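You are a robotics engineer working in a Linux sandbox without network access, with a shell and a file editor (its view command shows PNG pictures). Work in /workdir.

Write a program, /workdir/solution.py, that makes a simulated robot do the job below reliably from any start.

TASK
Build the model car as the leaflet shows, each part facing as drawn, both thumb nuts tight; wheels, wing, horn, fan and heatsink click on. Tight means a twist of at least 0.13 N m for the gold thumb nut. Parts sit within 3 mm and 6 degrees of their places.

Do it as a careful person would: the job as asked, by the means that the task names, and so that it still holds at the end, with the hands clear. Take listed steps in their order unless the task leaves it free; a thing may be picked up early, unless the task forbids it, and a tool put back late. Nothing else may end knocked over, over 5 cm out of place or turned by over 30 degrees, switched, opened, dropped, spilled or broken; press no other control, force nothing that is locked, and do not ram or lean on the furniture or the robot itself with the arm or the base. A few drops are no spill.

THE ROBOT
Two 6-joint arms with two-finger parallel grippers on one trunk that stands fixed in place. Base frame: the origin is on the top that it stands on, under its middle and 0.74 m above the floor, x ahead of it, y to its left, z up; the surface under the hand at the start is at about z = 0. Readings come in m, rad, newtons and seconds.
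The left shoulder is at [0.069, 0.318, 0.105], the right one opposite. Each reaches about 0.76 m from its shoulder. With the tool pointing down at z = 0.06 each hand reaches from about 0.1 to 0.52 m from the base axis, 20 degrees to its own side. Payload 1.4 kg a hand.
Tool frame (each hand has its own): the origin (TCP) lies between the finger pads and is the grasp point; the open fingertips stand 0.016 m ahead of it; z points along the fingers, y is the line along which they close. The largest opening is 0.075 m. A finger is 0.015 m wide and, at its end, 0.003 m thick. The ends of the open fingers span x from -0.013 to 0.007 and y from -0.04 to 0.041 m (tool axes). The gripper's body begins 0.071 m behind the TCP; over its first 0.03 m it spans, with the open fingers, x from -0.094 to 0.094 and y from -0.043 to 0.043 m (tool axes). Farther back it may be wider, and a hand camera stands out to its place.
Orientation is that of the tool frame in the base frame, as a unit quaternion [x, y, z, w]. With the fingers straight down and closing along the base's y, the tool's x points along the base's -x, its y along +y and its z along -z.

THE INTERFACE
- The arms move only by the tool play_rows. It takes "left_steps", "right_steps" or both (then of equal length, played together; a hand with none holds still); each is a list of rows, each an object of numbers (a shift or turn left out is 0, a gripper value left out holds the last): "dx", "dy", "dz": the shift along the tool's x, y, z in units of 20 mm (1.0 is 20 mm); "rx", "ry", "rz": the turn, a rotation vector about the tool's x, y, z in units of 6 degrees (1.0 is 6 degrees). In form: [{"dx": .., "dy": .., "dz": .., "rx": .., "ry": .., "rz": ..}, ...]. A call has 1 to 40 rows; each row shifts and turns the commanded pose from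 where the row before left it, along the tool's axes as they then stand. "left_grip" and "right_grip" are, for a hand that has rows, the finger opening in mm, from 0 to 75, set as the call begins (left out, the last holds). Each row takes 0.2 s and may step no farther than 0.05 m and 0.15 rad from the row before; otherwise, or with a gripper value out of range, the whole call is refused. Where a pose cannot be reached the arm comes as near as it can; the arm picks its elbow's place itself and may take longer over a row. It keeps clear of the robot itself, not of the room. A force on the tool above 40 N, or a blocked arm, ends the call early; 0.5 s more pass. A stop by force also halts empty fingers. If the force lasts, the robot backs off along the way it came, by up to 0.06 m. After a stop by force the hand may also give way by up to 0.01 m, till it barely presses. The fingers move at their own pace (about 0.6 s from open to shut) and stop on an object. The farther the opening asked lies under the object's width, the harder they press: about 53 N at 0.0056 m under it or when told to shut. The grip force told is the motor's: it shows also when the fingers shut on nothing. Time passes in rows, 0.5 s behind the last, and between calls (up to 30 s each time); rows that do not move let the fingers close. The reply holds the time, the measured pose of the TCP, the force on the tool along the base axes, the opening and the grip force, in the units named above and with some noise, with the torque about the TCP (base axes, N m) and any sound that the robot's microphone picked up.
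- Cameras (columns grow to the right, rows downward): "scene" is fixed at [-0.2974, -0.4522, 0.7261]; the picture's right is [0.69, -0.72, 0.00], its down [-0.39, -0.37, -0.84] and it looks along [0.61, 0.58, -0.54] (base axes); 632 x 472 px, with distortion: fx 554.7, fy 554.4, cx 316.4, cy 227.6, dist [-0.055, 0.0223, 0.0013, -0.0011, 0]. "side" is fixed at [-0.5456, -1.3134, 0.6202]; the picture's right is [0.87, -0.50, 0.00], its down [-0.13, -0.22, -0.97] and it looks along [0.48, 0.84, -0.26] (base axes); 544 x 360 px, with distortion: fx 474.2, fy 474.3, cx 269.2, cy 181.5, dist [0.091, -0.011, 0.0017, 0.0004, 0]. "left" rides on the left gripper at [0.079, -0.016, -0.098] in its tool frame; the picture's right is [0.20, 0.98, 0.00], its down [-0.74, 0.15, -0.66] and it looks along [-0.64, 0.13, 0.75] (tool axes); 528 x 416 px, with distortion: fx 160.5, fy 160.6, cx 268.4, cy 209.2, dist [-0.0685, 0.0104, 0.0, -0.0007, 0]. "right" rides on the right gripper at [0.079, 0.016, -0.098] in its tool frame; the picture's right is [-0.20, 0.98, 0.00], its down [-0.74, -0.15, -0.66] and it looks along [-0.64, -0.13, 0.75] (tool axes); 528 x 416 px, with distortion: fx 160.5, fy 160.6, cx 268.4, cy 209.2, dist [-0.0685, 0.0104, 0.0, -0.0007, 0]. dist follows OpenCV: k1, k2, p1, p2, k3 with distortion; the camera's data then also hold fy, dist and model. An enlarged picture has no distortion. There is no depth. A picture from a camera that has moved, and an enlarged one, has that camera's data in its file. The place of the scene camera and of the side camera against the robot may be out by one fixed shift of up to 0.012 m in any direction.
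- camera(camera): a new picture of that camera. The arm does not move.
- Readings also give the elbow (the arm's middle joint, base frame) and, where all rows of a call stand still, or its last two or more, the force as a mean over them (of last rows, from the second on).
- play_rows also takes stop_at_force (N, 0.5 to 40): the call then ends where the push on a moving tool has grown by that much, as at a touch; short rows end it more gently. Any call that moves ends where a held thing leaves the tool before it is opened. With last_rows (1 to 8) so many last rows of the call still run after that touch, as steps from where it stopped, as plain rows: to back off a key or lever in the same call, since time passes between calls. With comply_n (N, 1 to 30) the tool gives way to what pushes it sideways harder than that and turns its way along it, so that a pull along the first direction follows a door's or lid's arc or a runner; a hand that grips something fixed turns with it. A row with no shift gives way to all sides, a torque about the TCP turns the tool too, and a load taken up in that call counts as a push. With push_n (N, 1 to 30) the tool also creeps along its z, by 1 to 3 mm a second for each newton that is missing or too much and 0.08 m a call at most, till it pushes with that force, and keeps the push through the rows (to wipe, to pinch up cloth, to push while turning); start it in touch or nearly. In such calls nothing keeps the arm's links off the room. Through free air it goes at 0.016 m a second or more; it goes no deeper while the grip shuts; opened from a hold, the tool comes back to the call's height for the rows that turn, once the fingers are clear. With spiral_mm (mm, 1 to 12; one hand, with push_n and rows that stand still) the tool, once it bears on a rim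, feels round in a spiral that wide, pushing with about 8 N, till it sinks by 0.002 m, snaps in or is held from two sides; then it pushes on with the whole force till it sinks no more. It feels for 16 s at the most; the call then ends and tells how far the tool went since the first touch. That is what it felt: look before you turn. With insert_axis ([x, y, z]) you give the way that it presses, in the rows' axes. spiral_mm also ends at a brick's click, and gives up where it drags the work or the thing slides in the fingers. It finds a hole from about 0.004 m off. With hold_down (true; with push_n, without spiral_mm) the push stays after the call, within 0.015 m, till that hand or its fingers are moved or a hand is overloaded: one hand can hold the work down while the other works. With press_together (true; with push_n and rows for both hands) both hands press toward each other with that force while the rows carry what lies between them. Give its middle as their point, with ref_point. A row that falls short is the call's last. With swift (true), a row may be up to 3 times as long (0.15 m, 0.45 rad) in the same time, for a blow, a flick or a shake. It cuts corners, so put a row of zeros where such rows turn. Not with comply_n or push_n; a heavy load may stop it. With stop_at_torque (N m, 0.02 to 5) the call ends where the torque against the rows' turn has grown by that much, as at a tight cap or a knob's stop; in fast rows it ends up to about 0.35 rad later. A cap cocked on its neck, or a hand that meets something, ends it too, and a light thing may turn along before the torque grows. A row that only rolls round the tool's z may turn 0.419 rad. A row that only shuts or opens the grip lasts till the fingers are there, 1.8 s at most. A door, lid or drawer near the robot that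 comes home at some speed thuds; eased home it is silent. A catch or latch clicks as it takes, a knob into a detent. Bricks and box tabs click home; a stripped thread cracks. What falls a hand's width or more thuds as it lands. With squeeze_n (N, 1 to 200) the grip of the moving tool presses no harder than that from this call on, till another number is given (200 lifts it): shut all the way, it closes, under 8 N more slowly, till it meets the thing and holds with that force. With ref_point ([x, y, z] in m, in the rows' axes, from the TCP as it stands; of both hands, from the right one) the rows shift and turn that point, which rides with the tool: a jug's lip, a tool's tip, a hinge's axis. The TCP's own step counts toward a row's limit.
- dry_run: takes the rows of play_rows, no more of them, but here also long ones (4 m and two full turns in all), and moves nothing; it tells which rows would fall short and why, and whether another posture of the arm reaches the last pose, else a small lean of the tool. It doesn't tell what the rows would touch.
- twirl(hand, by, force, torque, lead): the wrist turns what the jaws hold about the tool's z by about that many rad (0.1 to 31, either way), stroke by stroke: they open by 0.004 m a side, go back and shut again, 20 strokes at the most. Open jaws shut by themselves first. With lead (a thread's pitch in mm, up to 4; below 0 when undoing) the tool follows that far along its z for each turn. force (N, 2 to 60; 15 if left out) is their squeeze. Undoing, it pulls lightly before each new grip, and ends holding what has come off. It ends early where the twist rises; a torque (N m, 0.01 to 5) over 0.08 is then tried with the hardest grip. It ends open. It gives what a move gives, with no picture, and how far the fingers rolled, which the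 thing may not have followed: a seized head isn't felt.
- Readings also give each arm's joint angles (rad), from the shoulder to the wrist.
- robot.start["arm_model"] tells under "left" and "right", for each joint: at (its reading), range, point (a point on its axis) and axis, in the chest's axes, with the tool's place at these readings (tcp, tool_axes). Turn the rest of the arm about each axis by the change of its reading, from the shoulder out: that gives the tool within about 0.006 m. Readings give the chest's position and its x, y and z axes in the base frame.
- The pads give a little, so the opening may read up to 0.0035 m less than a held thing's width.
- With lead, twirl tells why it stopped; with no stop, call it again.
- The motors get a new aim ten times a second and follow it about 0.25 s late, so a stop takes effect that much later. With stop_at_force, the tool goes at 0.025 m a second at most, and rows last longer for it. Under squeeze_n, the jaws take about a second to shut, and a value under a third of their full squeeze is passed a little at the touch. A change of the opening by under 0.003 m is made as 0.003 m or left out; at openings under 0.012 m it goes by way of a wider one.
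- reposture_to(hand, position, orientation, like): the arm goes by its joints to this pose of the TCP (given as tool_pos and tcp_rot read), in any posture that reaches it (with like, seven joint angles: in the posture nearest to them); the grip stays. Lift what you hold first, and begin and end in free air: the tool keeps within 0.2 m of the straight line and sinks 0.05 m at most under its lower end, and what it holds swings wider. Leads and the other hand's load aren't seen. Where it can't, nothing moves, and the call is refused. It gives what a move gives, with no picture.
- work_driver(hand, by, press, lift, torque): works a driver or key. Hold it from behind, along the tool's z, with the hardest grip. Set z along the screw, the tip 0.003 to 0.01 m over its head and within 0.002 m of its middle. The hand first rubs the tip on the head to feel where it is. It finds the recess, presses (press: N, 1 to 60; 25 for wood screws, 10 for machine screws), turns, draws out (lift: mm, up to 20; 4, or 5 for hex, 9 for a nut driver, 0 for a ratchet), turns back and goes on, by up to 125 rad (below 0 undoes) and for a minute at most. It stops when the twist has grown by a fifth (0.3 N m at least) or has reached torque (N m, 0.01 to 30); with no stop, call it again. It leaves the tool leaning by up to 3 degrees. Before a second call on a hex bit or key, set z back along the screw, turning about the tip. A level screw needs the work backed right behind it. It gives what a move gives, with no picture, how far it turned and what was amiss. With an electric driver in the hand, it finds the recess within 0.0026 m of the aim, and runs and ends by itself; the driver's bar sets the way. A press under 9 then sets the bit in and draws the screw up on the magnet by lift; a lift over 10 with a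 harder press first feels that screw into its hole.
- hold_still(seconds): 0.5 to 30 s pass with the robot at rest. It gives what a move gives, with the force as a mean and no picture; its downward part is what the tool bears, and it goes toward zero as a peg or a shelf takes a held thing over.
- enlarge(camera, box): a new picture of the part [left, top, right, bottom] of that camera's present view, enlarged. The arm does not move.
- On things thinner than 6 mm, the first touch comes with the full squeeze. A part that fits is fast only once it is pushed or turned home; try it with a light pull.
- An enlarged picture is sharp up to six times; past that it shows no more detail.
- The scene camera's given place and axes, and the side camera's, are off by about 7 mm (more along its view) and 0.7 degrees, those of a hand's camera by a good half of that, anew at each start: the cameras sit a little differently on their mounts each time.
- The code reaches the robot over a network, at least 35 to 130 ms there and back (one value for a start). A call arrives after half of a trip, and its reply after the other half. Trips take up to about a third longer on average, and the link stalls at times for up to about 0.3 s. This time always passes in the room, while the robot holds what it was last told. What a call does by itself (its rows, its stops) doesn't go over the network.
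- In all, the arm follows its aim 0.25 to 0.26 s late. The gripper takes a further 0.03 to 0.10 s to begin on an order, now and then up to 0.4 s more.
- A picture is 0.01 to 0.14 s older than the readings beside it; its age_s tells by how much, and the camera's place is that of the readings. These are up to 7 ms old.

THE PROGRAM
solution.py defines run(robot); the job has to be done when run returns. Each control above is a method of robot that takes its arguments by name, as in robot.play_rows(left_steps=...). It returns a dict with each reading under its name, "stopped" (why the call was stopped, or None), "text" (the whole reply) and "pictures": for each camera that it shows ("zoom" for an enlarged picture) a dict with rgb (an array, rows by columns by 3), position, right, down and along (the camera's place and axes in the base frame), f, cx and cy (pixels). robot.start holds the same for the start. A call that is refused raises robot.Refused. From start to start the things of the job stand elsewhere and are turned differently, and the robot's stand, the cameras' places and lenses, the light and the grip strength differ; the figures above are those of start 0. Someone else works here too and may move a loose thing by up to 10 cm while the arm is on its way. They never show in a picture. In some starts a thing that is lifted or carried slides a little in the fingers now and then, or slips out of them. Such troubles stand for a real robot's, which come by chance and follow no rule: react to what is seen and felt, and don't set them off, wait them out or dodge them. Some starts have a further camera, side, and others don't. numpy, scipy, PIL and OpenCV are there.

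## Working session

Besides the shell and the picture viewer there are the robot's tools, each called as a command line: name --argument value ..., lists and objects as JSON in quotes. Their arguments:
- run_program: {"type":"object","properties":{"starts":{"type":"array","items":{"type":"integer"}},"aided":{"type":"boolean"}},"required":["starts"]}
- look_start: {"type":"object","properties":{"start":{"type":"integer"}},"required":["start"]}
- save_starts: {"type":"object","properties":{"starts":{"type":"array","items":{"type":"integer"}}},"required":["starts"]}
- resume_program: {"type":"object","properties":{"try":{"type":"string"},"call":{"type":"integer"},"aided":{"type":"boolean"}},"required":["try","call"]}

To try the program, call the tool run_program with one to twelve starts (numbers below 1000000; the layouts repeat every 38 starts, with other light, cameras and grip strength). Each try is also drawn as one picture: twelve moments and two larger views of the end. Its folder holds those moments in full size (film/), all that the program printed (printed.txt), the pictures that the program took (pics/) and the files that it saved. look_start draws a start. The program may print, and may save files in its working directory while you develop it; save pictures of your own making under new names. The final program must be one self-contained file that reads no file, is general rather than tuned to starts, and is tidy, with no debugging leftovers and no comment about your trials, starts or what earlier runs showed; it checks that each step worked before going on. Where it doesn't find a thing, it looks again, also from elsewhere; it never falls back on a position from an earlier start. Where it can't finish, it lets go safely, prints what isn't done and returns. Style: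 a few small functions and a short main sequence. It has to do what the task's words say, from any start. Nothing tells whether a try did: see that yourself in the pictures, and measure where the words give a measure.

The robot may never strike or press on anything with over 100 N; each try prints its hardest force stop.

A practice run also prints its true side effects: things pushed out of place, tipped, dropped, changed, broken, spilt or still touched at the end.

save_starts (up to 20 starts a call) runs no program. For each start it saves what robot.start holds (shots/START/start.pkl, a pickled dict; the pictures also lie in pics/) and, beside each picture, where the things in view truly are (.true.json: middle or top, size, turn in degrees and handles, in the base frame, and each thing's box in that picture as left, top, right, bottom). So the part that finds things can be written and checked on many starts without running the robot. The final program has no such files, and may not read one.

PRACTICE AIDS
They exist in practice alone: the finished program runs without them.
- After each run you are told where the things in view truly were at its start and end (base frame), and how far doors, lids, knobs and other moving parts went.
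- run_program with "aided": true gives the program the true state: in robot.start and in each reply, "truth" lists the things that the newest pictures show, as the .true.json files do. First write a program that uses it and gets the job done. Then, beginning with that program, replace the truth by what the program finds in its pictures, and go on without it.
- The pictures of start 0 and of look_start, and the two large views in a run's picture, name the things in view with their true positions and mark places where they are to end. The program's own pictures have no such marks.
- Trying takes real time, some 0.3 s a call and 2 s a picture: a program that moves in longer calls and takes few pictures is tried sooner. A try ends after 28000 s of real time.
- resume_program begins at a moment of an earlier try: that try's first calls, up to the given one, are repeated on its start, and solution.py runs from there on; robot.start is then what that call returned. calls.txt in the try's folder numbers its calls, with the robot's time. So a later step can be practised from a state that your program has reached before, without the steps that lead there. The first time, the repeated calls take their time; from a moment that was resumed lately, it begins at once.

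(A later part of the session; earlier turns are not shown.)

```bash
cd /workdir; cat dev/src/90_handle.py
```

```text
# ---------------------------------------------------------------- taking and placing

CLICKING = 7, 13, 17, 21, 25, 29, 32  # N
TIGHT = 0.22  # N m at the wrist: the 0.13 asked for, and the joint's own friction


def look_in_rack(cell, arm, part):
    """A thin rod shows too little of its distance, so its rack is found first."""
    picture = arm.picture(part.slot[:3, 3] + 0.6 * part.body.middle, 80)
    others = [entry for entry in cell.view(arm) if entry[0] is not ROD_RACK]
    cell.rod_rack, _, share = fit(picture, ROD_RACK, cell.rod_rack, spread(3, 3, 1, 0.3, 0.3, 0.6), others, (4, 2, 1))
    log("  rack", share, carry(cell.rod_rack, [part.slot[:3, 3]])[0] - part.slot[:3, 3])  #DEV
    return picture, [cell.rod_rack @ part.slot @ turn("x", lean) for lean in rad([0, 3])], spread(0.4, 0.4, 0.2, 2, 2, 0.1)


def look_at(cell, arm, part):
    """Finds a part anew in a close picture."""
    racked = part.slot is not None and gap(part.pose, part.slot)[0] < 10
    if racked and part.thin:
        picture, guesses, doubt = look_in_rack(cell, arm, part)
    else:
        picture, doubt = arm.picture(part.middle, 12 + 1.1 * min(part.body.radius, 55)), spread(3, 3, 2, 0.4, 0.4, 3)
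        guesses = [part.pose] + [pose for _, pose in search(picture, part.body, [part.pose], 10, cell.view(arm, part))]
    others = cell.view(arm, part)
    bare_bench(picture, others)
    fits = [fit(picture, part.body, guess, doubt, others, (3, 2, 1)) for guess in guesses]
    found = [(share * likeness(picture, part, pose, others), pose) for pose, _, share in fits]
    if part.slot is None:
        found.append(recognise(picture, part, part.middle, 10, others, -0.03))
    match, pose = max(found, key=lambda entry: entry[0])
    log("  look", part.name, np.array([f[0] for f in found]), step_of(inv(part.pose) @ pose) * DEG, "at", step_of(pose) * DEG); show("look " + part.name, picture, part.body, pose, others)  #DEV
    shown = showing(picture, part, part.pose, others)[2]
    if match > 0.3 * min(1, 0.4 + shown) and shown > 0.15:
        part.pose = min(pose @ part.folds, key=lambda folded: gap(folded, part.pose)[1])
    elif shown > 0.5:
        part.lose(part.middle)
        raise Trouble(f"the {part.name} is not where it was")


def look_in_hand(cell, arm, picture, doubt):
    """Finds how the hand holds its load; if that isn't as it was, the load may have slid between the fingers."""
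    part, tool, into_part = arm.load, picture.pose @ inv(arm.mount), adjoint(arm.grasp)
    others = cell.view(arm, part)

    def trial(slip, doubt):
        return fit(picture, part.body, tool @ slip @ inv(arm.grasp), into_part @ doubt @ into_part.T, others, (4, 2, 1))[::2]

    pose, share = trial(HERE, doubt)
    if share < 0.6:
        slips = [shift(x, 0, z) @ turn("y", rad(angle)) for x in (-4, 0, 4) for z in (-4, 0, 4, 8) for angle in (-10, 0, 10)]
        slid = max((trial(slip, spread(3, 0.3, 3, 0.5, 6, 0.5)) for slip in slips), key=lambda result: result[1])
        log("  slid?", share, slid[1], step_of(inv(tool) @ slid[0] @ arm.grasp) * DEG)  #DEV
        pose, share = slid if slid[1] > max(0.45, share + 0.15) else (pose, share)
    log("  in hand", share, step_of(inv(tool) @ pose @ arm.grasp) * DEG); show("hand " + part.name, picture, part.body, pose, others)  #DEV
    if share > 0.3:
        arm.grasp = inv(pose) @ tool


def centred(grasp, planned):
    """A grasp as the closing fingers leave it: they square the part up and bring it to their middle."""
    return planned @ motion(step_of(inv(planned) @ grasp) * (1, 0, 1, 0, 1, 0))


def pick(cell, part, stop, number):
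    """Takes a part off the bench by one of its grasps."""
    arm, grasp, width = stop.arm, stop.folds[number] @ part.grasps[number], part.widths[number]
    offsets = along(stop.way, 3)
    postures, scene = arm.joints(shift(*offsets.T) @ part.pose @ grasp), cell.scene(arm, part)
    opening = max(np.minimum(width + np.array([24, 18, 13, 8]), 75), key=lambda wide: min(4, arm.room(postures, scene[1:], wide).min()))
    clear = np.min([arm.room(postures, [(part.body, part.pose)], max(0, width + more)).min(1) for more in (-12, -4, 4)], 0) > 4
    near = offsets[np.argmax(clear) if clear.any() else -1]
    cell.approach(arm, shift(*offsets[-1]) @ part.pose @ grasp, (0, 0, 1), opening)
    look_at(cell, arm, part)
    if max(gap(part.pose, stop.pose)) > 12:
        raise Trouble(f"the {part.name} has been moved")
    for offset in [*stop.way[-2:0:-1], near]:
        arm.slide(shift(*offset) @ part.pose @ grasp)
    look_at(cell, arm, part)
    arm.settle(shift(*near) @ part.pose @ grasp, 1.2, 4, unit(near))
    arm.slide(part.pose @ grasp, 5)
    arm.settle(part.pose @ grasp, 1, 2, (0, 0, 0))
    arm.grip(0)
    log("  gripped", arm.width, "of", width, "opening", opening, "near", near, (arm.tool - part.pose @ grasp)[:3, 3])  #DEV
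    if not (part.widths.min() if part.skews[number] else width) - 4 < arm.width < width + 2:
        arm.grip(opening)
        arm.slide(shift(*stop.way[1]) @ arm.tool)
        arm.shunned.append(stop.tools[number])
        if part.slot is None:
            part.lose(part.middle)
        raise Trouble(f"the fingers missed the {part.name}")
    arm.load, arm.grasp = part, inv(stop.folds[number]) @ centred(inv(part.pose) @ arm.tool, grasp)
    if part.skews[number]:
        picture, others = arm.picture(part.middle, 20 + min(part.body.radius, 55)), cell.view(arm, part)
        bare_bench(picture, others)
        match, pose = recognise(picture, part, part.middle, 14, others)
        log("  askew", match, step_of(inv(part.pose) @ pose) * DEG if match else "", part.skews[number] * 57.3); show("askew", picture, part.body if match else None, pose, others)  #DEV
        arm.grasp = inv(pose) @ arm.tool if match > 0.25 else arm.grasp
    start, arm.held, part.placed = arm.tool, arm.width, False
    for offset in stop.way[1:]:
        arm.slide(shift(*offset) @ start)
    look_in_hand(cell, arm, arm.picture(carry(arm.tool @ inv(arm.grasp), [part.body.middle])[0], 12 + 1.1 * min(part.body.radius, 55)),
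                 spread(1.5, 0.5, 1.5, 0.7, 2, 0.7))


def creep(arm, direction, force, **options):
    """Creeps along a direction of the world till the tool pushes with that force."""
    ahead = links(arm.line(shift(*direction) @ arm.tool, 10)[-1])[3]
    axis = unit((inv(arm.command) @ (ahead - links(arm.posture)[3]))[:3, 3])
    before = arm.tool  #DEV
    arm.play([solve(arm.command)] * 3, push_n=force, insert_axis=list(axis), **options)
    log("  crept", force, options, "moved", (arm.tool - before)[:3, 3], "F", arm.reply[arm.name + "_contact_force"])  #DEV


def press(arm, point, direction, forces):
    """Presses with one force after the other, till something snaps in or the hand slips away; then eases off."""
    start = arm.tool
    for force in forces:
        ran, moved = arm.bear(point, force * direction), (arm.tool - start)[:3, 3]
        log("  bore", force, "moved", moved, gap(arm.tool, start)[1], "F", arm.reply[arm.name + "_contact_force"])  #DEV
        if arm.snapped or not ran or moved @ direction > 11 or norm(np.cross(moved, direction)) > 5:
            break
    while force > 8:
        force = max(4, force - 12)
        arm.bear(point, force * direction)


def measure(cell, arm, target):
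    """Looks at the load and the car in one picture; tells how the load lies off a pose."""
    if gap(arm.command, arm.reading)[0] > 3 or norm(arm.reply[arm.name + "_contact_force"]) > 7:
        arm.restate(arm.reading)
    picture = arm.picture(target[:3, 3] + target[:3, 2] * arm.load.entry, 70)
    cell.sight(arm, picture)
    look_in_hand(cell, arm, picture, spread(0.7, 0.3, 0.7, 0.5, 1, 0.5))
    return step_of(inv(target) @ arm.tool @ inv(arm.grasp))


def look_from_aside(cell, arm, part):
    """Takes the camera to where it sees a part from another side."""
    point = np.r_[part.middle[:2], carry(part.pose, part.body.corners)[:, 2].max() + 1]

    def bearing(q):
        return unit((arm.frames(q)[3] @ arm.mount)[:3, 3] - point)

    before = bearing(arm.q)
    cell.withdraw(arm, UP)
    views = [q for q, seen in cell.viewpoints(arm, point[None], (110, 190), 0) if seen[0]]
    if views:
        cell.travel(arm, min(views, key=lambda q: 10 * max(0.6, bearing(q) @ before) + norm(q - arm.q)))


def match_views(part, views, pose, doubt):
    """Fits a part to several pictures. Gives how well it then matches them all, its pose, and the share of its edges found."""
    for picture, others in views:
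        pose, told, _ = fit(picture, part.body, pose, doubt, others, (3, 2, 1))
        doubt = inv(inv(doubt) + told)
    shares = [fit(picture, part.body, pose, JITTER, others, (1,))[2] for picture, others in views]
    return sum(share * (0.05 + likeness(picture, part, pose, others)) for share, (picture, others) in zip(shares, views)), pose, max(shares)


def inspect(cell, arm, part, height):
    """Finds how a part that has been let go lies off its seat; from a second side too, unless it is down to that height."""
    views, seat = [], min(part.seat @ part.folds, key=lambda folded: gap(folded, part.pose)[1])
    trials = [(guess, spread(0.7, 0.7, 3, 2, 2, 2), 1) for guess in (part.pose, seat, seat @ shift(z=part.entry / 2))]
    trials += [(seat, spread(0.7, 0.7, 0.7, 1, 1, 1.5), 1.1)] * (part.fastening != "thread")
    for again in False, True:
        if again:
            look_from_aside(cell, arm, part)
        picture = arm.picture(part.middle, 70)
        cell.sight(arm, picture)
        views.insert(0, (picture, cell.view(arm, part)))
        bare_bench(*views[0])
        results = [(benefit, *match_views(part, views, guess, doubt)) for guess, doubt, benefit in trials]
        _, _, pose, share = max(results, key=lambda result: result[0] * result[1])
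        off = step_of(inv(seat) @ pose)
        log("  INSPECT", part.name, np.array([f[1] for f in results]), share, off * DEG); show("seated " + part.name, picture, part.body, pose, views[0][1])  #DEV
        if share > 0.25 and norm(off[:2]) < 2.5 and off[2] < height and norm(off[3:5]) < rad(10 if part.fastening else 4):
            break
    if share < 0.25:
        part.lose(part.middle)
        raise Trouble(f"the {part.name} is not on its seat")
    part.pose = pose
    return off


def bring(cell, arm, target, rise):
    cell.withdraw(arm, (0, 0, 1))
    cell.approach(arm, shift(*rise) @ target @ arm.grasp, unit(rise))


def let_go(arm, opening):
    part, arm.load = arm.load, None
    part.pose = arm.tool @ inv(arm.grasp)
    arm.grip(opening)
    arm.restate(arm.reading)


def set_down(cell, stop, number):
    """Puts the load on the bench."""
    arm, rise = stop.arm, stop.way[-1] - stop.way[-2]
    target = shift(*stop.way[-2]) @ (stop.tools[number] @ inv(arm.grasp) if arm.load.skews[number] else stop.pose @ stop.folds[number])
    bring(cell, arm, target, rise)
    arm.slide(shift(z=4) @ target @ arm.grasp)
    creep(arm, -UP, 3)
    let_go(arm, arm.width + 12)
    arm.slide(shift(*rise) @ arm.tool)


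def engage(cell, arm, target):
    """Lines the load up over its seat by sight and lowers it till it has entered."""
    part, up = arm.load, target[:3, 2]
    for _ in range(3):
        for height, within in (part.entry + 6, 1.5), (part.entry + 2, 0.5):
            measure(cell, arm, target)
            arm.slide(shift(*up * height) @ target @ arm.grasp, 5)
            arm.settle(shift(*up * height) @ target @ arm.grasp, within, free=up)
        log("  aligned", step_of(inv(target) @ arm.tool @ inv(arm.grasp)) * DEG)  #DEV
        arm.slide(shift(*up * (part.entry - 1.5)) @ target @ arm.grasp, 2)
        arm.settle(shift(*up * (part.entry - 1.5)) @ target @ arm.grasp, 0.7, 3, up)
        log("  entering", step_of(inv(target) @ arm.tool @ inv(arm.grasp)) * DEG)  #DEV
        arm.slide(shift(*up * max(part.entry - 7, part.drop - 1)) @ target @ arm.grasp, 2)
        for attempt in range(3):
            if attempt < 2:
                press(arm, target[:3, 3], -up, [(5,), (7, 10)][attempt])
            else:
                creep(arm, -up, 5, spiral_mm=3)
            off = measure(cell, arm, target)
            log("  pushed", off * DEG)  #DEV
            if arm.snapped or (off[2] < part.caught and norm(off[:2]) < 4):
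                return
        arm.restate(arm.reading)
        arm.slide(shift(*up * (part.entry + 8 - off[2])) @ arm.tool)
    raise Trouble(f"the {part.name} doesn't enter its seat")


def touch(cell, arms, spots):
    """Brings shut fingertips over the best of these spots, each a pose with z pointing out of a surface."""
    rolls, tilts = (np.ravel(grid) for grid in np.meshgrid(rad(np.arange(0, 360, 15)), rad(np.arange(0, 80, 15))))
    tips, choices = turn("z", rolls) @ turn("y", np.pi + tilts) @ shift(np.where(tilts, -7, -3.5), 0, -16), []
    for arm, spot in itertools.product(arms, spots):
        postures = arm.joints(spot @ shift(z=[[4], [10], [20]]) @ tips)
        fine = ~np.isnan(postures).any((0, 2))
        rooms = arm.room(postures[:, fine], cell.scene(arm), 0)
        rooms[..., HAND_BALLS[:, 2].clip(0).nonzero()[0]] += 6
        for room, q, tilt, tip in zip(rooms.min((0, 2)), postures[0, fine], tilts[fine], tips[fine]):
            choices += [(2 * tilt + 15 / room + strain(q) + (arm is not cell.busy), arm, spot, tip)] if room > 1.5 else []
    if not choices:
        raise Trouble("the hands can't get at a place to press")
    _, arm, spot, tip = min(choices, key=lambda choice: choice[0])
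    log("  touch", arm.name, spot[:3, 3], np.degrees(np.arccos(-tip[2, 2])))  #DEV
    cell.approach(arm, spot @ shift(z=12) @ tip, spot[:3, 2], 0)
    cell.sight(arm, arm.picture(spot[:3, 3], 90))
    arm.slide(spot @ shift(z=6) @ tip, 4)
    arm.settle(spot @ shift(z=6) @ tip, 1, 4, spot[:3, 2])
    return arm


def lift_off(cell, arm, up):
    arm.restate(arm.reading)
    arm.slide(shift(*15 * up) @ arm.tool)
    cell.withdraw(arm, up)


def fingertip(arm):
    return carry(arm.tool, [(3.5, 0, 16)])[0]


def poke(cell, part):
    """Presses a part home with a fingertip; behind the stand, the left hand keeps the car from tipping. Tells whether it clicked."""
    (left, right), up = cell.arms, part.seat[:3, 2]
    cell.withdraw(cell.busy, up)
    if part.seat[1, 3] < STAND_END and part.fastening:
        touch(cell, [left], [shift(-25, 80, DECK), shift(-28, 25, DECK + 28), shift(31, 14, DECK + 17)])
        left.holding = True
        for force in 4, 10, 20:
            left.bear(fingertip(left), -force * UP)
    try:
        arm = touch(cell, [right] if left.holding else cell.arms, [part.seat @ shift(z=2.5 if part.name == "wing" else part.body.high[2])])
        arm.slide(shift(*-5 * up) @ arm.tool, 3)
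        press(arm, fingertip(arm), -up, CLICKING if part.fastening else (5, 10))
        lift_off(cell, arm, up)
    finally:
        if left.holding:
            left.bear(fingertip(left), -8 * UP)
            lift_off(cell, left, UP)
            cell.travel(right, HOME)
            left.holding, cell.busy = False, left
    return arm.snapped


def pinch_pose(cell, part):
    """The arm and the pose for a pinch: the outer finger slants so that its tip, not its blade, meets the wheel."""
    out, choices = part.seat[0, 2], []
    grids = np.meshgrid(rad(np.arange(-90, 91, 3)), rad([90, -90]), rad([13, 10, 7, 4, 1]), [-2.5, 0, 2.5])
    leans, flips, slants, asides = (np.ravel(grid) for grid in grids)
    tools = (shift(out * 47, part.seat[1, 3], AXLE) @ turn("x", leans) @ shift(z=3.8) @ turn("y", np.pi + out * slants)
             @ shift(-24.5 * out) @ turn("z", flips) @ shift(asides - 3, 0, -16))
    for arm in cell.arms:
        postures = arm.joints(tools @ shift(z=[[-2], [-12], [-24]]))
        fine = ~np.isnan(postures).any((0, 2))
        rooms = arm.room(postures[:, fine], cell.scene(arm), 56).min((0, 2))
        costs = tools[fine, 2, 2] + 4 / np.maximum(rooms, 0.01) + strain(postures[0, fine]) + np.abs(asides[fine]) / 4 + 60 * (slants[fine] - rad(10)) ** 2
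        choices += [(cost + (arm is not cell.busy), arm, tool) for cost, tool in zip(costs, tools[fine]) if cost < 20]
    if not choices:
        raise Trouble("the hands can't get round the wheel")
    _, arm, tool = min(choices, key=lambda choice: choice[0])
    log("  pinch", arm.name, len(choices), _, tool[:3, 2], np.degrees(arm.joints(tool)))  #DEV
    return arm, tool


def pinch(cell, part):
    """Squeezes a wheel home between one finger on its hub and the other behind the axle's mount. Tells whether it clicked."""
    cell.withdraw(cell.busy, part.seat[:3, 2])
    arm, tool = pinch_pose(cell, part)
    cell.approach(arm, tool @ shift(z=-24), -tool[:3, 2], 56)
    for height in 24, 10:
        cell.sight(arm, arm.picture(part.seat[:3, 3], 120))
        arm.slide(tool @ shift(z=-height), 6)
        arm.settle(tool @ shift(z=-height), 0.8, 4, tool[:3, 2])
    arm.slide(tool @ shift(z=1.5), 3)
    arm.settle(tool, 0.8, 2, (0, 0, 0))
    log("  at", (arm.tool - tool)[:3, 3]); show("pinch", arm.picture(part.seat[:3, 3], 70))  #DEV
    arm.grip(0)
    log("  pinched", arm.width, (arm.tool - tool)[:3, 3], arm.reply[arm.name + "_grasp_force"]); show("pinch", arm.picture(part.seat[:3, 3], 70))  #DEV
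    arm.grip(56)
    arm.slide(tool @ shift(z=-24))
    cell.withdraw(arm, -tool[:3, 2])
    return arm.snapped


def ring(cell, arm, part, grasp):
    """Postures that turn the hand clockwise round a nut's stud, as far as the wrist goes."""
    postures = arm.joints(part.seat @ turn("z", -rad(np.arange(0, 720, 6))) @ grasp)
    fine = np.abs(postures[:, 5]) < rad(108)
    fine[fine] = arm.room(postures[fine], cell.scene(arm, part)[2:], 30).min(1) > 0
    runs = np.split(np.arange(len(fine)), np.flatnonzero(np.diff(fine)) + 1)
    run = max(runs, key=lambda run: fine[run].sum())
    if fine[run].sum() < 8:
        raise Trouble("there is no room to turn the thumb nut")
    return postures[run]


def wind_back(arm, postures):
    nearest = np.abs(postures[:, 5] - arm.q[5]).argmin()
    arm.slide(arm.frames(postures[nearest])[3])
    arm.play(postures[nearest::-1])


def screw(cell, part):
    """Runs a nut down with light strokes, then turns it with a firm grip till the wrist bears well over the twist asked for."""
    arm, height = cell.busy, (inv(part.seat) @ part.pose)[2, 3]
    start = ring(cell, arm, part, shift(z=height + 19) @ turn("y", np.pi) @ shift(-1))[0]
    cell.approach(arm, arm.frames(start)[3], UP, 31)
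    for stroke in range(22):
        postures = ring(cell, arm, part, shift(z=height + 19) @ turn("y", np.pi) @ shift(-1))
        wind_back(arm, postures)
        arm.settle(arm.frames(postures[0])[3], 0.7, 3)
        height, twists = inspect(cell, arm, part, 15)[2], []
        firm, lower = height < 0.2 or stroke > 12, 0.3 if height < 5 else 3
        postures = ring(cell, arm, part, shift(z=height + 19 - lower) @ turn("y", np.pi) @ shift(-1))
        arm.grip(0, squeeze_n=50 if firm else 20)
        for chunk in postures[1:, None] if firm else [postures[1:]]:
            ran = arm.play(chunk)
            twists.append(-np.dot(arm.reply[arm.name + "_ft_torque"], arm.reading[:3, 2]))
            if not ran or sum(twists[-4:]) / 4 > TIGHT or norm((arm.tool - part.seat)[:2, 3]) > 5:
                break
        log("  stroke", stroke, firm, np.array(twists), arm.width)  #DEV
        arm.restate(arm.reading)
        arm.grip(31, squeeze_n=200)
        tight = firm and sum(twists[-4:]) / 4 > TIGHT
        if tight:
            break
    lift_off(cell, arm, UP)
    return tight


def mount(cell, arm, target, rise):
    """Puts the load on its seat, and clicks it in if that can be done without letting go. Behind the stand the push
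    slants toward it, lest the car tips."""
    part, up = arm.load, target[:3, 2]
    bring(cell, arm, target, rise)
    checkpoint(cell, "over " + part.name)  #DEV
    engage(cell, arm, target)
    if part.fastening == "click" and not arm.snapped:
        overhang = max(0, STAND_END - target[1, 3])
        press(arm, target[:3, 3], unit(np.array([0, overhang / 150, -1])), CLICKING[:4] if overhang else CLICKING)
    let_go(arm, arm.width + 7)
    part.placed, part.fast = True, arm.snapped
    if abs(up @ arm.tool[:3, 1]) < 0.3:
        arm.slide(shift(*rise) @ arm.tool)
    else:
        cell.withdraw(arm, -arm.tool[:3, 2])
    checkpoint(cell, "placed " + part.name)  #DEV


def secure(cell, part):
    """Checks a part that has been put on its seat; presses, pinches or screws it home if it isn't yet."""
    height = part.entry if part.fastening else 6 if part.thin else 2.3
    off = np.zeros(6) if part.fast else inspect(cell, cell.busy, part, height)
    astray, tilt = norm(off[:2]), np.degrees(norm(off[3:5]))
    if astray > 3.5 or off[2] > part.entry + 1.5 or tilt > 14:
        part.placed = False
        raise Trouble(f"the {part.name} has missed its seat")
    if part.fast or (not part.fastening and off[2] < height and tilt < 4.5):
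        part.fitted, part.pose = True, min(part.seat @ part.folds, key=lambda folded: gap(folded, part.pose)[1])
        cell.withdraw(cell.busy, part.seat[:3, 2])
        log("FITTED", part.name)  #DEV
    else:
        part.fast = dict(thread=screw, pinch=pinch).get(part.fastening, poke)(cell, part)


def move(cell, part, aside):
    """Carries a part to its seat or to a better place; if that fails twice, back to where it lay."""
    start, end, number = sound_plan(cell, part, aside)
    arm = start.arm
    pick(cell, part, start, number)
    for stop in end, end, start:
        try:
            if stop.pose is part.seat:
                return mount(cell, arm, stop.pose @ stop.folds[number], stop.way[-1])
            return set_down(cell, stop, number)
        except Trouble as trouble:
            if not arm.load or stop is start:
                raise
            log("TROUBLE", trouble); checkpoint(cell, "trouble")  #DEV
            print(trouble)
            arm.shunned.append(stop.tools[number])


def drag(cell, part, push, arm, tool):
    """Presses lightly on a part with shut fingers and draws it along the bench."""
    cell.approach(arm, shift(z=20) @ tool, UP, 0)
    before = part.middle
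    look_at(cell, arm, part)
    if norm(part.middle - before) > 12:
        raise Trouble(f"the {part.name} has been moved")
    tool, force = shift(*part.middle - before) @ tool, 2 * unit(push) - 5 * UP
    arm.slide(shift(z=2) @ tool, 5)
    arm.settle(shift(z=2) @ tool, 1, 4)
    arm.slide(shift(z=-7) @ arm.tool, 2)
    arm.bear(fingertip(arm), -5 * UP)
    log("  pressed", (arm.tool - tool)[:3, 3]); show("drag", arm.picture(part.middle, 60))  #DEV
    arm.play([arm.loaded(q, (3.5, 0, 16), force) for q in arm.line(shift(*push) @ arm.tool, 4)])
    log("  dragged", (arm.tool - tool)[:3, 3], push); show("drag", arm.picture(part.middle + push, 60))  #DEV
    part.pose = shift(*(arm.tool - tool)[:2, 3]) @ part.pose
    arm.bear(fingertip(arm), -2 * UP)
    lift_off(cell, arm, UP)


def rake(cell, part, push, start, end, number):
    """Pushes a part along the bench with the edge of the strap, and puts the strap back."""
    arm, target = start.arm, end.pose @ end.folds[number]
    cell.make_way(arm)
    pick(cell, cell.strap, start, number)
    try:
        bring(cell, arm, shift(*end.way[-2]) @ target, end.way[-1] - end.way[-2])
        cell.sight(arm, arm.picture(part.middle, 130))
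        for k, offset in enumerate([*end.way[-2::-1], *end.way[1:]]):
            arm.slide(shift(*offset) @ target @ arm.grasp, 6)
            if k < 2:
                arm.settle(shift(*offset) @ target @ arm.grasp, 1.5, 3, (0, 0, 0))
            if k < 3: log("  rake", k, step_of(inv(shift(*offset) @ target) @ arm.tool @ inv(arm.grasp)) * DEG); show("rake", arm.picture(part.middle, 110), cell.strap.body, arm.tool @ inv(arm.grasp), cell.view(arm, cell.strap))  #DEV
        part.pose = shift(*push) @ part.pose
    finally:
        if arm.load:
            set_down(cell, start, number)


def dislodge(cell, part, aside):
    """Shifts a part that is hard to get at: by a grasp askew, under a fingertip, or with the strap."""
    part.find_grasps(SKEWS if len(part.folds) < 5 else [0], 6)
    try:
        cost, shoves = grasp_cost(cell, part), []
        if cost > HARD + 6 and part.pose[2, 3] == 0:
            shoves = [(drag, *plan_drag(cell, part))] + ([] if cell.strap.placed else [(rake, *plan_stroke(cell, part, cell.strap))])
        shove, effort, *details = min(shoves, key=lambda entry: entry[1], default=(None, np.inf))
        log("  dislodge", part.name, cost, effort)  #DEV
        if effort >= 2 * cost:
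            return move(cell, part, aside)
        shove(cell, part, *details)
        part.lose(part.middle)
    finally:
        part.find_grasps([0], 12)


def unload(cell):
    """Lowers what a hand still holds till it rests on something, and lets go."""
    for arm in cell.arms:
        for _ in range(20):
            if arm.load and np.isnan(arm.joints(shift(z=-12) @ arm.tool)).any() or arm.load and not arm.slide(shift(z=-12) @ arm.tool, stop_at_force=6):
                break
        if arm.load:
            part = arm.load
            let_go(arm, arm.width + 12)
            part.lose(part.middle)


def persist(cell, part, aside):
    """Takes the steps that a part needs, one after the other, till it is seen or heard to be fitted; or, ahead of its
    turn, till it lies within easy reach."""
    patience = 6 if aside else 16
    while patience > 0 and not part.fitted:
        try:
            patience -= 1
            if part.pose is None:
                survey(cell, [part], part.lost_at)
            if part.placed:
                secure(cell, part)
            elif part.slot is None and hemmed_in(cell, part):
                checkpoint(cell, "hard " + part.name)  #DEV
                dislodge(cell, part, aside)
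            elif aside:
                return
            else:
                move(cell, part, aside)
        except Trouble as trouble:
            log("TROUBLE", trouble); checkpoint(cell, "trouble")  #DEV
            print(trouble)
            patience -= 6 * isinstance(trouble, Impasse)
            unload(cell)


def install(cell, part):
    """Fits a part. Before the car is begun, and before the strap goes onto it, moves aside what would be hard to get at later."""
    if part in (cell.parts[0], cell.strap):
        for later in cell.parts:
            if later.slot is None and not later.fitted and (later.pose is not None or part is cell.strap):
                persist(cell, later, True)
    for arm in cell.arms:
        arm.allow_for_play()
        arm.snapped = False
    persist(cell, part, False)
    checkpoint(cell, "done " + part.name)  #DEV
    return part.fitted


def run(robot):
    cell = Cell(robot)
    try:
        get_bearings(cell)
        survey(cell, cell.parts)
        checkpoint(cell, "survey")  #DEV
        for part in cell.parts:
            if not install(cell, part):
                break
    except Trouble as trouble:
        print(trouble)
    for arm in cell.arms:
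        cell.make_way(arm)
    missing = [part.name for part in cell.parts if not part.fitted]
    print("Not fitted: " + ", ".join(missing) if missing else "The car is built.")
```

```bash
cd /workdir; cat dev/src/80_plan.py dev/src/70_survey.py
```

```text
# ---------------------------------------------------------------- choosing grasps

HARD = 14  # the cost from which a grasp is too tight to rely on
SKEWS = 0, -15, 15, -30, 30, -45, 45, 90


def strain(q):
    """The cost of postures near the ends of the joints' ranges."""
    return 5 * np.exp((0.04 - np.minimum(q - LOWEST, HIGHEST - q)) / 0.06).sum(-1)


def hand_costs(arm, scene, tools, openings, way, wanted=True):
    """What it costs the hand to follow a way (shifts) from each of these poses; infinite where it can't."""
    costs, openings = np.where(wanted, np.zeros(tools.shape[:-2]), np.inf), np.broadcast_to(openings, tools.shape[:-2])
    for offset in along(np.array(way, float), 12):
        live = np.isfinite(costs)
        if not live.any():
            break
        q = arm.joints(shift(*offset) @ tools[live])
        cost, fine = np.full(len(q), np.inf), ~np.isnan(q[:, 0])
        if fine.any():
            room = arm.room(q[fine], scene, openings[live][fine])
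            room = (room - np.where(np.arange(room.shape[1]) < arm.balls[:, 4].nonzero()[0].size, 0, 2)).min(1)
            cost[fine] = np.where(room > 0.5, 6 / (np.abs(room) + 0.3) + strain(q[fine]), np.inf)
        costs[live] = np.maximum(costs[live], cost)
    for tool in arm.shunned:
        far, turned = gap(tools, tool)
        costs += 25 * np.exp(-(far / 20) ** 2 - (turned / 20) ** 2)
    return costs


class Stop:
    """A pose of a part, the way (shifts from that pose) by which it leaves or arrives, and what each grasp costs there."""

    def __init__(self, cell, arm, part, pose, way, slack, wanted=True):
        self.arm, self.pose, self.way = arm, pose, np.array(way, float)
        tools = pose @ part.folds[:, None] @ part.grasps
        costs = hand_costs(arm, cell.scene(arm, part), tools, np.minimum(part.widths + slack, 75), way, wanted)
        self.costs, self.folds, self.tools = costs.min(0), part.folds[costs.argmin(0)], tools[costs.argmin(0), range(len(part.grasps))]


def along(way, spacing):
    return np.concatenate([way[:1]] + [np.linspace(a, b, 2 + int(norm(b - a) / spacing))[1:] for a, b in zip(way, way[1:])])


def ways_out(cell, arm, part, pose):
    """The ways by which a part can be taken off the bench: straight up, or else first sideways."""
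    scene, skin = cell.scene(arm, part)[1:], carry(pose, part.skin)
    if part.slot is not None and gap(pose, part.slot)[0] < 8:
        return [[(0, 0, 0), (0, 0, 35)]]

    def free(way):
        room = clearance(scene, skin + along(np.array(way), 5)[:, None], 0)
        return room.min() > min(2, room[0].min() - 0.5)

    if free([(0, 0, 0), (0, 0, 40)]):
        return [[(0, 0, 0), (0, 0, 40)]]
    sides = [[[(0, 0, 0), (*far * side, 0), (*far * side, 40)] for far in range(10, 120, 10)] for side in turn("z", rad(range(0, 360, 20)))[:, :2, 0]]
    return sorted(filter(None, (next(filter(free, ways), None) for ways in sides)), key=lambda way: norm(way[1]))[:9]


def seat_way(part):
    return np.outer([part.drop, part.entry + 14], part.seat[:3, 2])


def cheapest(part, starts, ends):
    """The best of all moves between these stops: (cost, start, end, number of the grasp)."""
    moves = [(start.costs + end.costs + part.awkward, start, end) for start in starts for end in ends if start.arm is end.arm]
    return min(((costs.min(), start, end, costs.argmin()) for costs, start, end in moves), key=lambda move: move[0], default=(np.inf,))


def departures(cell, part):
    if part.slot is None and part.pose[2, 3] < 6 and part.pose[2, 2] > 0.95:
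        part.pose = shift(*part.pose[:2, 3]) @ turn("z", np.arctan2(part.pose[1, 0], part.pose[0, 0]))
    return [Stop(cell, arm, part, part.pose, way, 8) for arm in cell.arms for way in ways_out(cell, arm, part, part.pose)]


def grasp_cost(cell, part):
    return min([(stop.costs + part.awkward).min() for stop in departures(cell, part)], default=np.inf)


def hemmed_in(cell, part):
    """Whether a part will be hard to get at, once the parts before it are on the car."""
    earlier = {other: other.pose for other in cell.parts[:cell.parts.index(part)]}
    for other in earlier:
        other.pose = other.seat
    cost = grasp_cost(cell, part)
    for other in earlier:
        other.pose = earlier[other]
    return cost > HARD


def discomfort(cell, scene, skin):
    """How badly a thing would lie for the hands: too far off, too near an arm's foot, hemmed in, or under the deck."""
    reach = min(norm(skin.mean(0)[:2] - arm.base[:2, 3]) for arm in cell.arms)
    return max(0, reach - 430, 220 - reach) / 4 + 45 - clearance(scene, np.r_[skin, skin * (1, 1, 0) + DECK * UP], 0, 45.0).min()


def outlets(cell, part, *without):
    """Straight pushes along the bench after which a part lies better; the best first, each with how badly it still lies."""
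    scene, skin, found = cell.scene(cell.arms[0], part, *without)[1:], carry(part.pose, part.skin), []
    least, now = min(3, clearance(scene, skin, 0).min() - 0.5), discomfort(cell, scene, skin)
    for direction in turn("z", rad(np.arange(0, 360, 15)))[:, :3, 0]:
        best = now
        for push in np.outer(range(20, 141, 20), direction):
            if clearance(scene, np.r_[skin + push - 10 * direction, skin + push], 0).min() < least:
                break
            cost = discomfort(cell, scene, skin + push) + norm(push) / 20
            if cost < best - 3:
                best = cost
                found.append((cost, push))
    return sorted(found, key=lambda outlet: outlet[0])


def strokes(cell, part, strap):
    """Ways to push a part along the bench with the strap's edge: the cost, the push, the strap's last pose, and its way."""
    scene, skin = cell.scene(cell.arms[0], part, strap)[1:], carry(part.pose, part.skin)
    for (cost, push), slant, side, beyond in itertools.product(outlets(cell, part, strap), rad([0, -22, 22]), (1, -1), (8, 16, 35)):
        frame = shift(*part.middle[:2], 4) @ turn("z", np.arctan2(push[1], push[0]) + slant)
        pose = frame @ shift(carry(inv(frame), skin)[:, 0].min() - 14, side * (69 - beyond))
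        blade, end = carry(pose, strap.skin[strap.skin[:, 2] < 1]), push + 5 * unit(push)
        for entry in np.outer([0, 40, 80, 120], side * frame[:3, 1]):
            way = np.array([end, 0 * end, entry, entry + 45 * UP])
            if all(clearance(scene, blade + along(leg, 8)[:, None], 0).min() > 2 for leg in (way[2:], way[:3])):
                yield cost + 8 * abs(slant) + 60 / beyond + norm(entry) / 40, push, shift(*end) @ pose, way - end
                break


def plan_stroke(cell, part, strap):
    """The best stroke of the strap against a part: its cost, the push, and the strap's move from where it lies."""
    starts, best = departures(cell, strap), (np.inf,)
    for cost, push, pose, way in sorted(strokes(cell, part, strap), key=lambda stroke: stroke[0]):
        if cost + 6 > best[0]:
            break
        ends = [Stop(cell, start.arm, strap, pose, way, 0, np.isfinite(start.costs)) for start in starts]
        effort, *move = cheapest(strap, starts, ends)
        best = min(best, (cost + effort, push, *move), key=lambda entry: entry[0])
    if np.isfinite(best[0]): log("  stroke", part.name, best[2].arm.name, best[0], "push", best[1], "entry", best[3].way[2] - best[3].way[1], "grasp", strap.grasps[best[4]][:3, 3], best[2].costs[best[4]], best[3].costs[best[4]])  #DEV
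    return best


def fingertips(tilts, spins=(0,)):
    """Poses of the shut hand with the lowest corner of its fingertips at the origin; and how far each leans."""
    rolls, tilts, spins = (rad(np.ravel(grid)) for grid in np.meshgrid(np.arange(0, 360, 15), tilts, spins))
    turns = turn("z", rolls) @ turn("y", np.pi + tilts) @ turn("z", spins)
    corners = np.array([3, 0, 16]) - np.array([4, 2.9, 0]) * np.sign(turns[:, 2, :3].round(3))
    return turns @ shift(*-corners.T), tilts


def plan_drag(cell, part):
    """The best way to draw a part along under a fingertip: its cost, the push, the arm, and its first pose."""
    (tips, tilts), best = fingertips([0, 15, 30, 42, 54, 66], range(0, 360, 20)), (np.inf,)
    half, height = np.minimum(part.body.high, -part.body.low)[:2], 50 - cast([(part.body, HERE)], np.array([0, 2, 50]), -UP[None])[0][0]
    tools = shift(*part.pose[:2, 3], height + 2) @ tips
    for arm in cell.arms:
        scene = cell.scene(arm, part)
        live = np.isfinite(hand_costs(arm, scene, tools, 0, [(0, 0, 0), (0, 0, 20)]))
        for cost, push in outlets(cell, part):
            trail = -unit(push) * min(10, 1 / np.abs(unit(push) @ part.pose[:3, :2] / half).max() - 5)
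            costs = cost + 12 * height / half.min() + 2 * tilts + hand_costs(arm, scene, shift(*trail) @ tools, 0, [push + 20 * UP, push, 0 * UP], live)
            best = min(best, (costs.min(), push, arm, shift(*trail) @ tools[costs.argmin()]), key=lambda entry: entry[0])
            if cost + 3 + 12 * height / half.min() > best[0]:
                break
    if np.isfinite(best[0]): log("  drag", part.name, best[2].name, best[0], "push", best[1], "z", best[3][:3, 2])  #DEV
    return best


def plan(cell, part, aside):
    """The next move for a part: to its seat if its turn has come and that goes well with one grasp, or else to a better place."""
    starts = departures(cell, part)
    ends = [Stop(cell, arm, part, part.seat, seat_way(part), 5, part.final) for arm in cell.arms]
    best = cheapest(part, starts, ends)
    ideal = min((end.costs + part.awkward).min() for end in ends)
    total, draw = np.inf if aside else best[0], cell.random.normal
    log("  direct", part.name, best[0], "ideal", ideal, np.array([min((s.costs + part.awkward).min() for s in starts if s.arm is a) for a in cell.arms if starts]))  #DEV
    for attempt in range(400 * np.isfinite(ideal)):
        if total < ideal + 6 + attempt / 12 and (attempt == 0 or attempt > 25):
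            break
        spot = cell.mounts @ shift(draw(290, 90), cell.random.choice([-230, 0, 0, 230]) + draw(0, 90))
        pose = spot @ turn("z", cell.random.uniform(0, 2 * np.pi)) @ shift(*-part.body.middle[:2])
        if abs(pose[0, 3] + 40) > 330 or clearance(cell.scene(cell.arms[0], part)[1:], carry(pose, part.skin), 0, 30.0).min() < 30:
            continue
        stops = [Stop(cell, arm, part, pose, [(0, 0, 0), (0, 0, 30)], 14,
                      np.isfinite([stop.costs for stop in starts + ends if stop.arm is arm]).any(0)) for arm in cell.arms]
        move = cheapest(part, starts, stops)
        if move[0] / 2 + cheapest(part, stops, ends)[0] + 3 < total:
            total, best = move[0] / 2 + cheapest(part, stops, ends)[0] + 3, move
    if not np.isfinite(total):
        raise Impasse(f"no grasp takes the {part.name} to its seat")
    log("  plan", part.name, best[1].arm.name, "total", total, "seat" if best[2].pose is part.seat else best[2].pose[:2, 3], "way", best[1].way[-1], "width", part.widths[best[3]], "tilt", np.degrees(np.arccos(-part.grasps[best[3]][2, 2])), "awk", part.awkward[best[3]], best[1].costs[best[3]], best[2].costs[best[3]])  #DEV
    return best[1:]


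def sound_plan(cell, part, aside):
    """A move at both ends of which the robot's guard lets the hand be."""
    for _ in range(6):
        start, end, number = plan(cell, part, aside)
        cell.make_way(start.arm)
        barred = [stop.tools[number] for stop in (start, end) if not stop.arm.allows(stop.tools[number])]
        if not barred:
            return start, end, number
        log("  barred")  #DEV
        start.arm.shunned += barred
    raise Trouble(f"the hands can't get at the {part.name}")


# ---------------------------------------------------------------- finding the parts

HUES = dict(red=(338, 368), orange=(8, 30), yellow=(30, 58), lime=(56, 90), green=(90, 175), blue=(190, 245), purple=(252, 320))
TINTS = dict(black="dark", foam="grey", gold="yellow", rotor="orange", **{name: name for name in HUES})
MARKS = dict(rotor=0.08)  # paints that have their tint only in some share of them
NEAR, FAR = np.array([-385, -520, -50]), np.array([345, 510, 200])  # corners of the stretch of bench to be searched
SIGHT = 330


def tints(rgb):
    """Which of these colours, given as shares of the bench's own, have each tint."""
    hue, saturation, value = np.moveaxis(cv2.cvtColor(rgb.astype(np.float32).reshape(1, -1, 3), cv2.COLOR_RGB2HSV)[0], -1, 0)
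    strong = (saturation > 0.38) & (value > 0.12)
    masks = {name: strong & ((hue - low) % 360 < high - low) for name, (low, high) in HUES.items()}
    masks["dark"], masks["grey"] = (value < 0.42) & (saturation < 0.45), (value < 0.62) & (saturation < 0.35)
    return {name: mask.reshape(rgb.shape[:-1]) for name, mask in masks.items()}


def bare_bench(picture, scene):
    """Where a picture should show nothing but the bench. Notes the colour that the bench has there."""
    grid = np.mgrid[1:picture.size[1]:4, 1:picture.size[0]:4][::-1].transpose(1, 2, 0)
    bare = (cast(scene, picture.pose[:3, 3], picture.rays(grid))[1] == "table").reshape(grid.shape[:2])
    bare = cv2.erode(cv2.resize(bare.astype(np.uint8), tuple(picture.size), interpolation=cv2.INTER_NEAREST), np.ones((5, 5))) > 0
    colours = picture.rgb[bare] if bare.sum() > 500 else picture.rgb.reshape(-1, 3)
    picture.white = np.median(colours[colours.sum(1) >= np.median(colours.sum(1))], 0)
    return bare


def suspects(picture, scene):
    """Sharp blots of colour on the bench that nothing known accounts for: their tint and their place in the picture."""
    bare, found = bare_bench(picture, scene), []
    steep = cv2.morphologyEx(logarithm(picture.tones()), cv2.MORPH_GRADIENT, np.ones((3, 3))).max(2) > 0.2
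    for tint, mask in tints(picture.rgb / picture.white).items():
        mask = cv2.morphologyEx((mask & bare & (steep | (tint != "grey"))).astype(np.uint8), cv2.MORPH_CLOSE, np.ones((5, 5) if tint == "grey" else (3, 3)))
        _, _, stats, middles = cv2.connectedComponentsWithStats(mask)
        for area, pixel in zip(stats[1:, cv2.CC_STAT_AREA], middles[1:]):
            point = picture.on_level(pixel, 8)
            far = norm(point - picture.pose[:3, 3])
            size = area * (far / picture.focal[0]) ** 2
            if far < SIGHT and picture.inside(pixel, 10) and not outside(point, NEAR, FAR)[0] and area > 5 and size > (20 if tint in HUES else 120):
                found.append((tint, pixel))
    return sorted(found, key=lambda suspect: suspect[0] not in HUES)


def showing(picture, part, pose, others):
    """Points of a picture at which a part should show, its paint at each, and what share of the part they are."""
    corners = picture.pixels(carry(pose, part.body.corners))
    grid = np.stack(np.meshgrid(*np.linspace(corners.min(0), corners.max(0), 36).T), -1).reshape(-1, 2)
    eye, rays = picture.pose[:3, 3], picture.rays(grid)
    reach, paints, _ = cast([(part.body, pose)], eye, rays)
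    shown = picture.inside(grid) & (reach < cast(others, eye, rays)[0])
    return grid[shown], paints[shown], shown.sum() / max(1, np.isfinite(reach).sum())


def likeness(picture, part, pose, others):
    """How well a picture has a part's colours where they should be; less if little of the part is in view."""
    pixels, paints, share = showing(picture, part, pose, others)
    if len(pixels) < 20:
        return 0.0
    masks = tints(sample(picture.rgb, pixels[None])[0] / picture.white)
    proper = {paint: masks[TINTS[paint]][paints == paint] for paint in TINTS if (paints == paint).sum() > 8}
    least = min((hits.mean() / MARKS.get(paint, 0.3) for paint, hits in proper.items() if len(hits) > 0.03 * len(paints)), default=1)
    plain = np.concatenate([hits for paint, hits in proper.items() if paint not in MARKS] + [[0.5]])
    return plain.mean() * min(1, least) * min(1, 0.4 + share)


def recognise(picture, part, point, radius, others, bonus=0.0):
    """The likeliest pose of a part that lies near a point of the bench, and how well it matches."""
    yaws = np.arange(0, 359 / len(part.folds), 360 / (24 if part.body.radius < 45 else 48))
    poses = shift(*point[:2]) @ turn("z", rad(yaws)) @ shift(*-part.body.middle[:2])
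    best = 0.0, None
    for _, guess in search(picture, part.body, poses, radius, others)[:4]:
        pose, _, share = fit(picture, part.body, guess, spread(4, 4, 1.2, 0.3, 0.3, 8), others, (3, 2, 1), 6)
        if (clearance(others[1:], carry(pose, part.skin), 0) < 0).mean() < 0.2:
            best = max(best, (share * likeness(picture, part, pose, others), pose), key=lambda entry: entry[0])
    return best[0] + bonus, best[1]


def examine(cell, arm):
    """Looks closely at whatever the hand's camera shows that could be a missing part. Gives the picture, and the places
    that are worth another look."""
    wide, leads = arm.picture(), []
    show("wide", wide)  #DEV
    for tint, pixel in suspects(wide, cell.view(arm)):
        parts = {part.name: part for part in cell.parts if part.pose is None and tint in part.tints}.values()
        others, point = cell.view(arm), wide.on_level(pixel, 8)[0]
        if not parts or cast(others, wide.pose[:3, 3], wide.rays(pixel))[1][0] != "table":
            continue
        picture = arm.picture(point, 20 + 1.2 * max(part.body.radius for part in parts))
        bare_bench(picture, others)
        results = [(*recognise(picture, part, wide.on_level(pixel, part.body.middle[2])[0], 14 + 0.4 * part.body.radius, others), part)
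                   for part in parts]
        match, pose, part = max(results, key=lambda result: result[0])
        log("  suspect", tint, point, [(r[2].name, round(float(r[0]), 2)) for r in results], step_of(pose) * DEG if match else ""); show(f"{tint}_{part.name}_{match:.2f}", picture, part.body if match else None, pose, others)  #DEV
        if match > (0.27 if part.tints[0] in HUES else 0.37):
            part.pose = pose
        elif match > 0.15 or tint in HUES:
            leads.append(point)
    return wide, leads


def survey(cell, wanted, near=None):
    """Looks over the bench, first near a point if one is given, till the wanted parts are found."""
    points = np.array([(x, y, 8.0) for x in range(NEAR[0], FAR[0], 20) for y in range(NEAR[1], FAR[1], 20)])
    points = points[clearance([(CHASSIS, HERE), (RACKS, HERE), (ROD_RACK, HERE), (ROOM, HERE), *cell.robot_body()], points, 0) > 2]
    worth = np.where(outside(points, CHASSIS.low, CHASSIS.high) < 30, 3.0, 1.0)
    if near is not None:
        worth *= 1 + 30 * np.exp(-norm(points - near, axis=1) / 80)
    for _ in range(45):
        if all(part.pose is not None for part in wanted):
            return
        targets = cell.random.choice(len(points), 400, p=worth / worth.sum())
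        views = [(seen.sum() * (1 if arm is cell.busy else 0.7), arm, q) for arm in cell.arms
                 for q, seen in cell.viewpoints(arm, points[targets], (120, SIGHT / 1.3), 42, 20)]
        _, arm, q = max(views, key=lambda view: view[0])
        try:
            cell.travel(arm, q, 75, [layer(42)])
        except Trouble:
            continue
        wide, leads = examine(cell, arm)
        seen = visible(wide, points, cell.view(arm), SIGHT - 10)
        log("view", arm.name, seen.sum(), worth[seen].sum() / worth.sum(), (worth > 0.9).sum(), [part.name for part in wanted if part.pose is None])  #DEV
        worth[seen] *= 0.03
        for lead in leads:
            worth[norm(points - lead, axis=1) < 25] *= 12
    if any(part.pose is None for part in wanted[:1]):
        raise Impasse(f"the {wanted[0].name} is nowhere to be seen")
```

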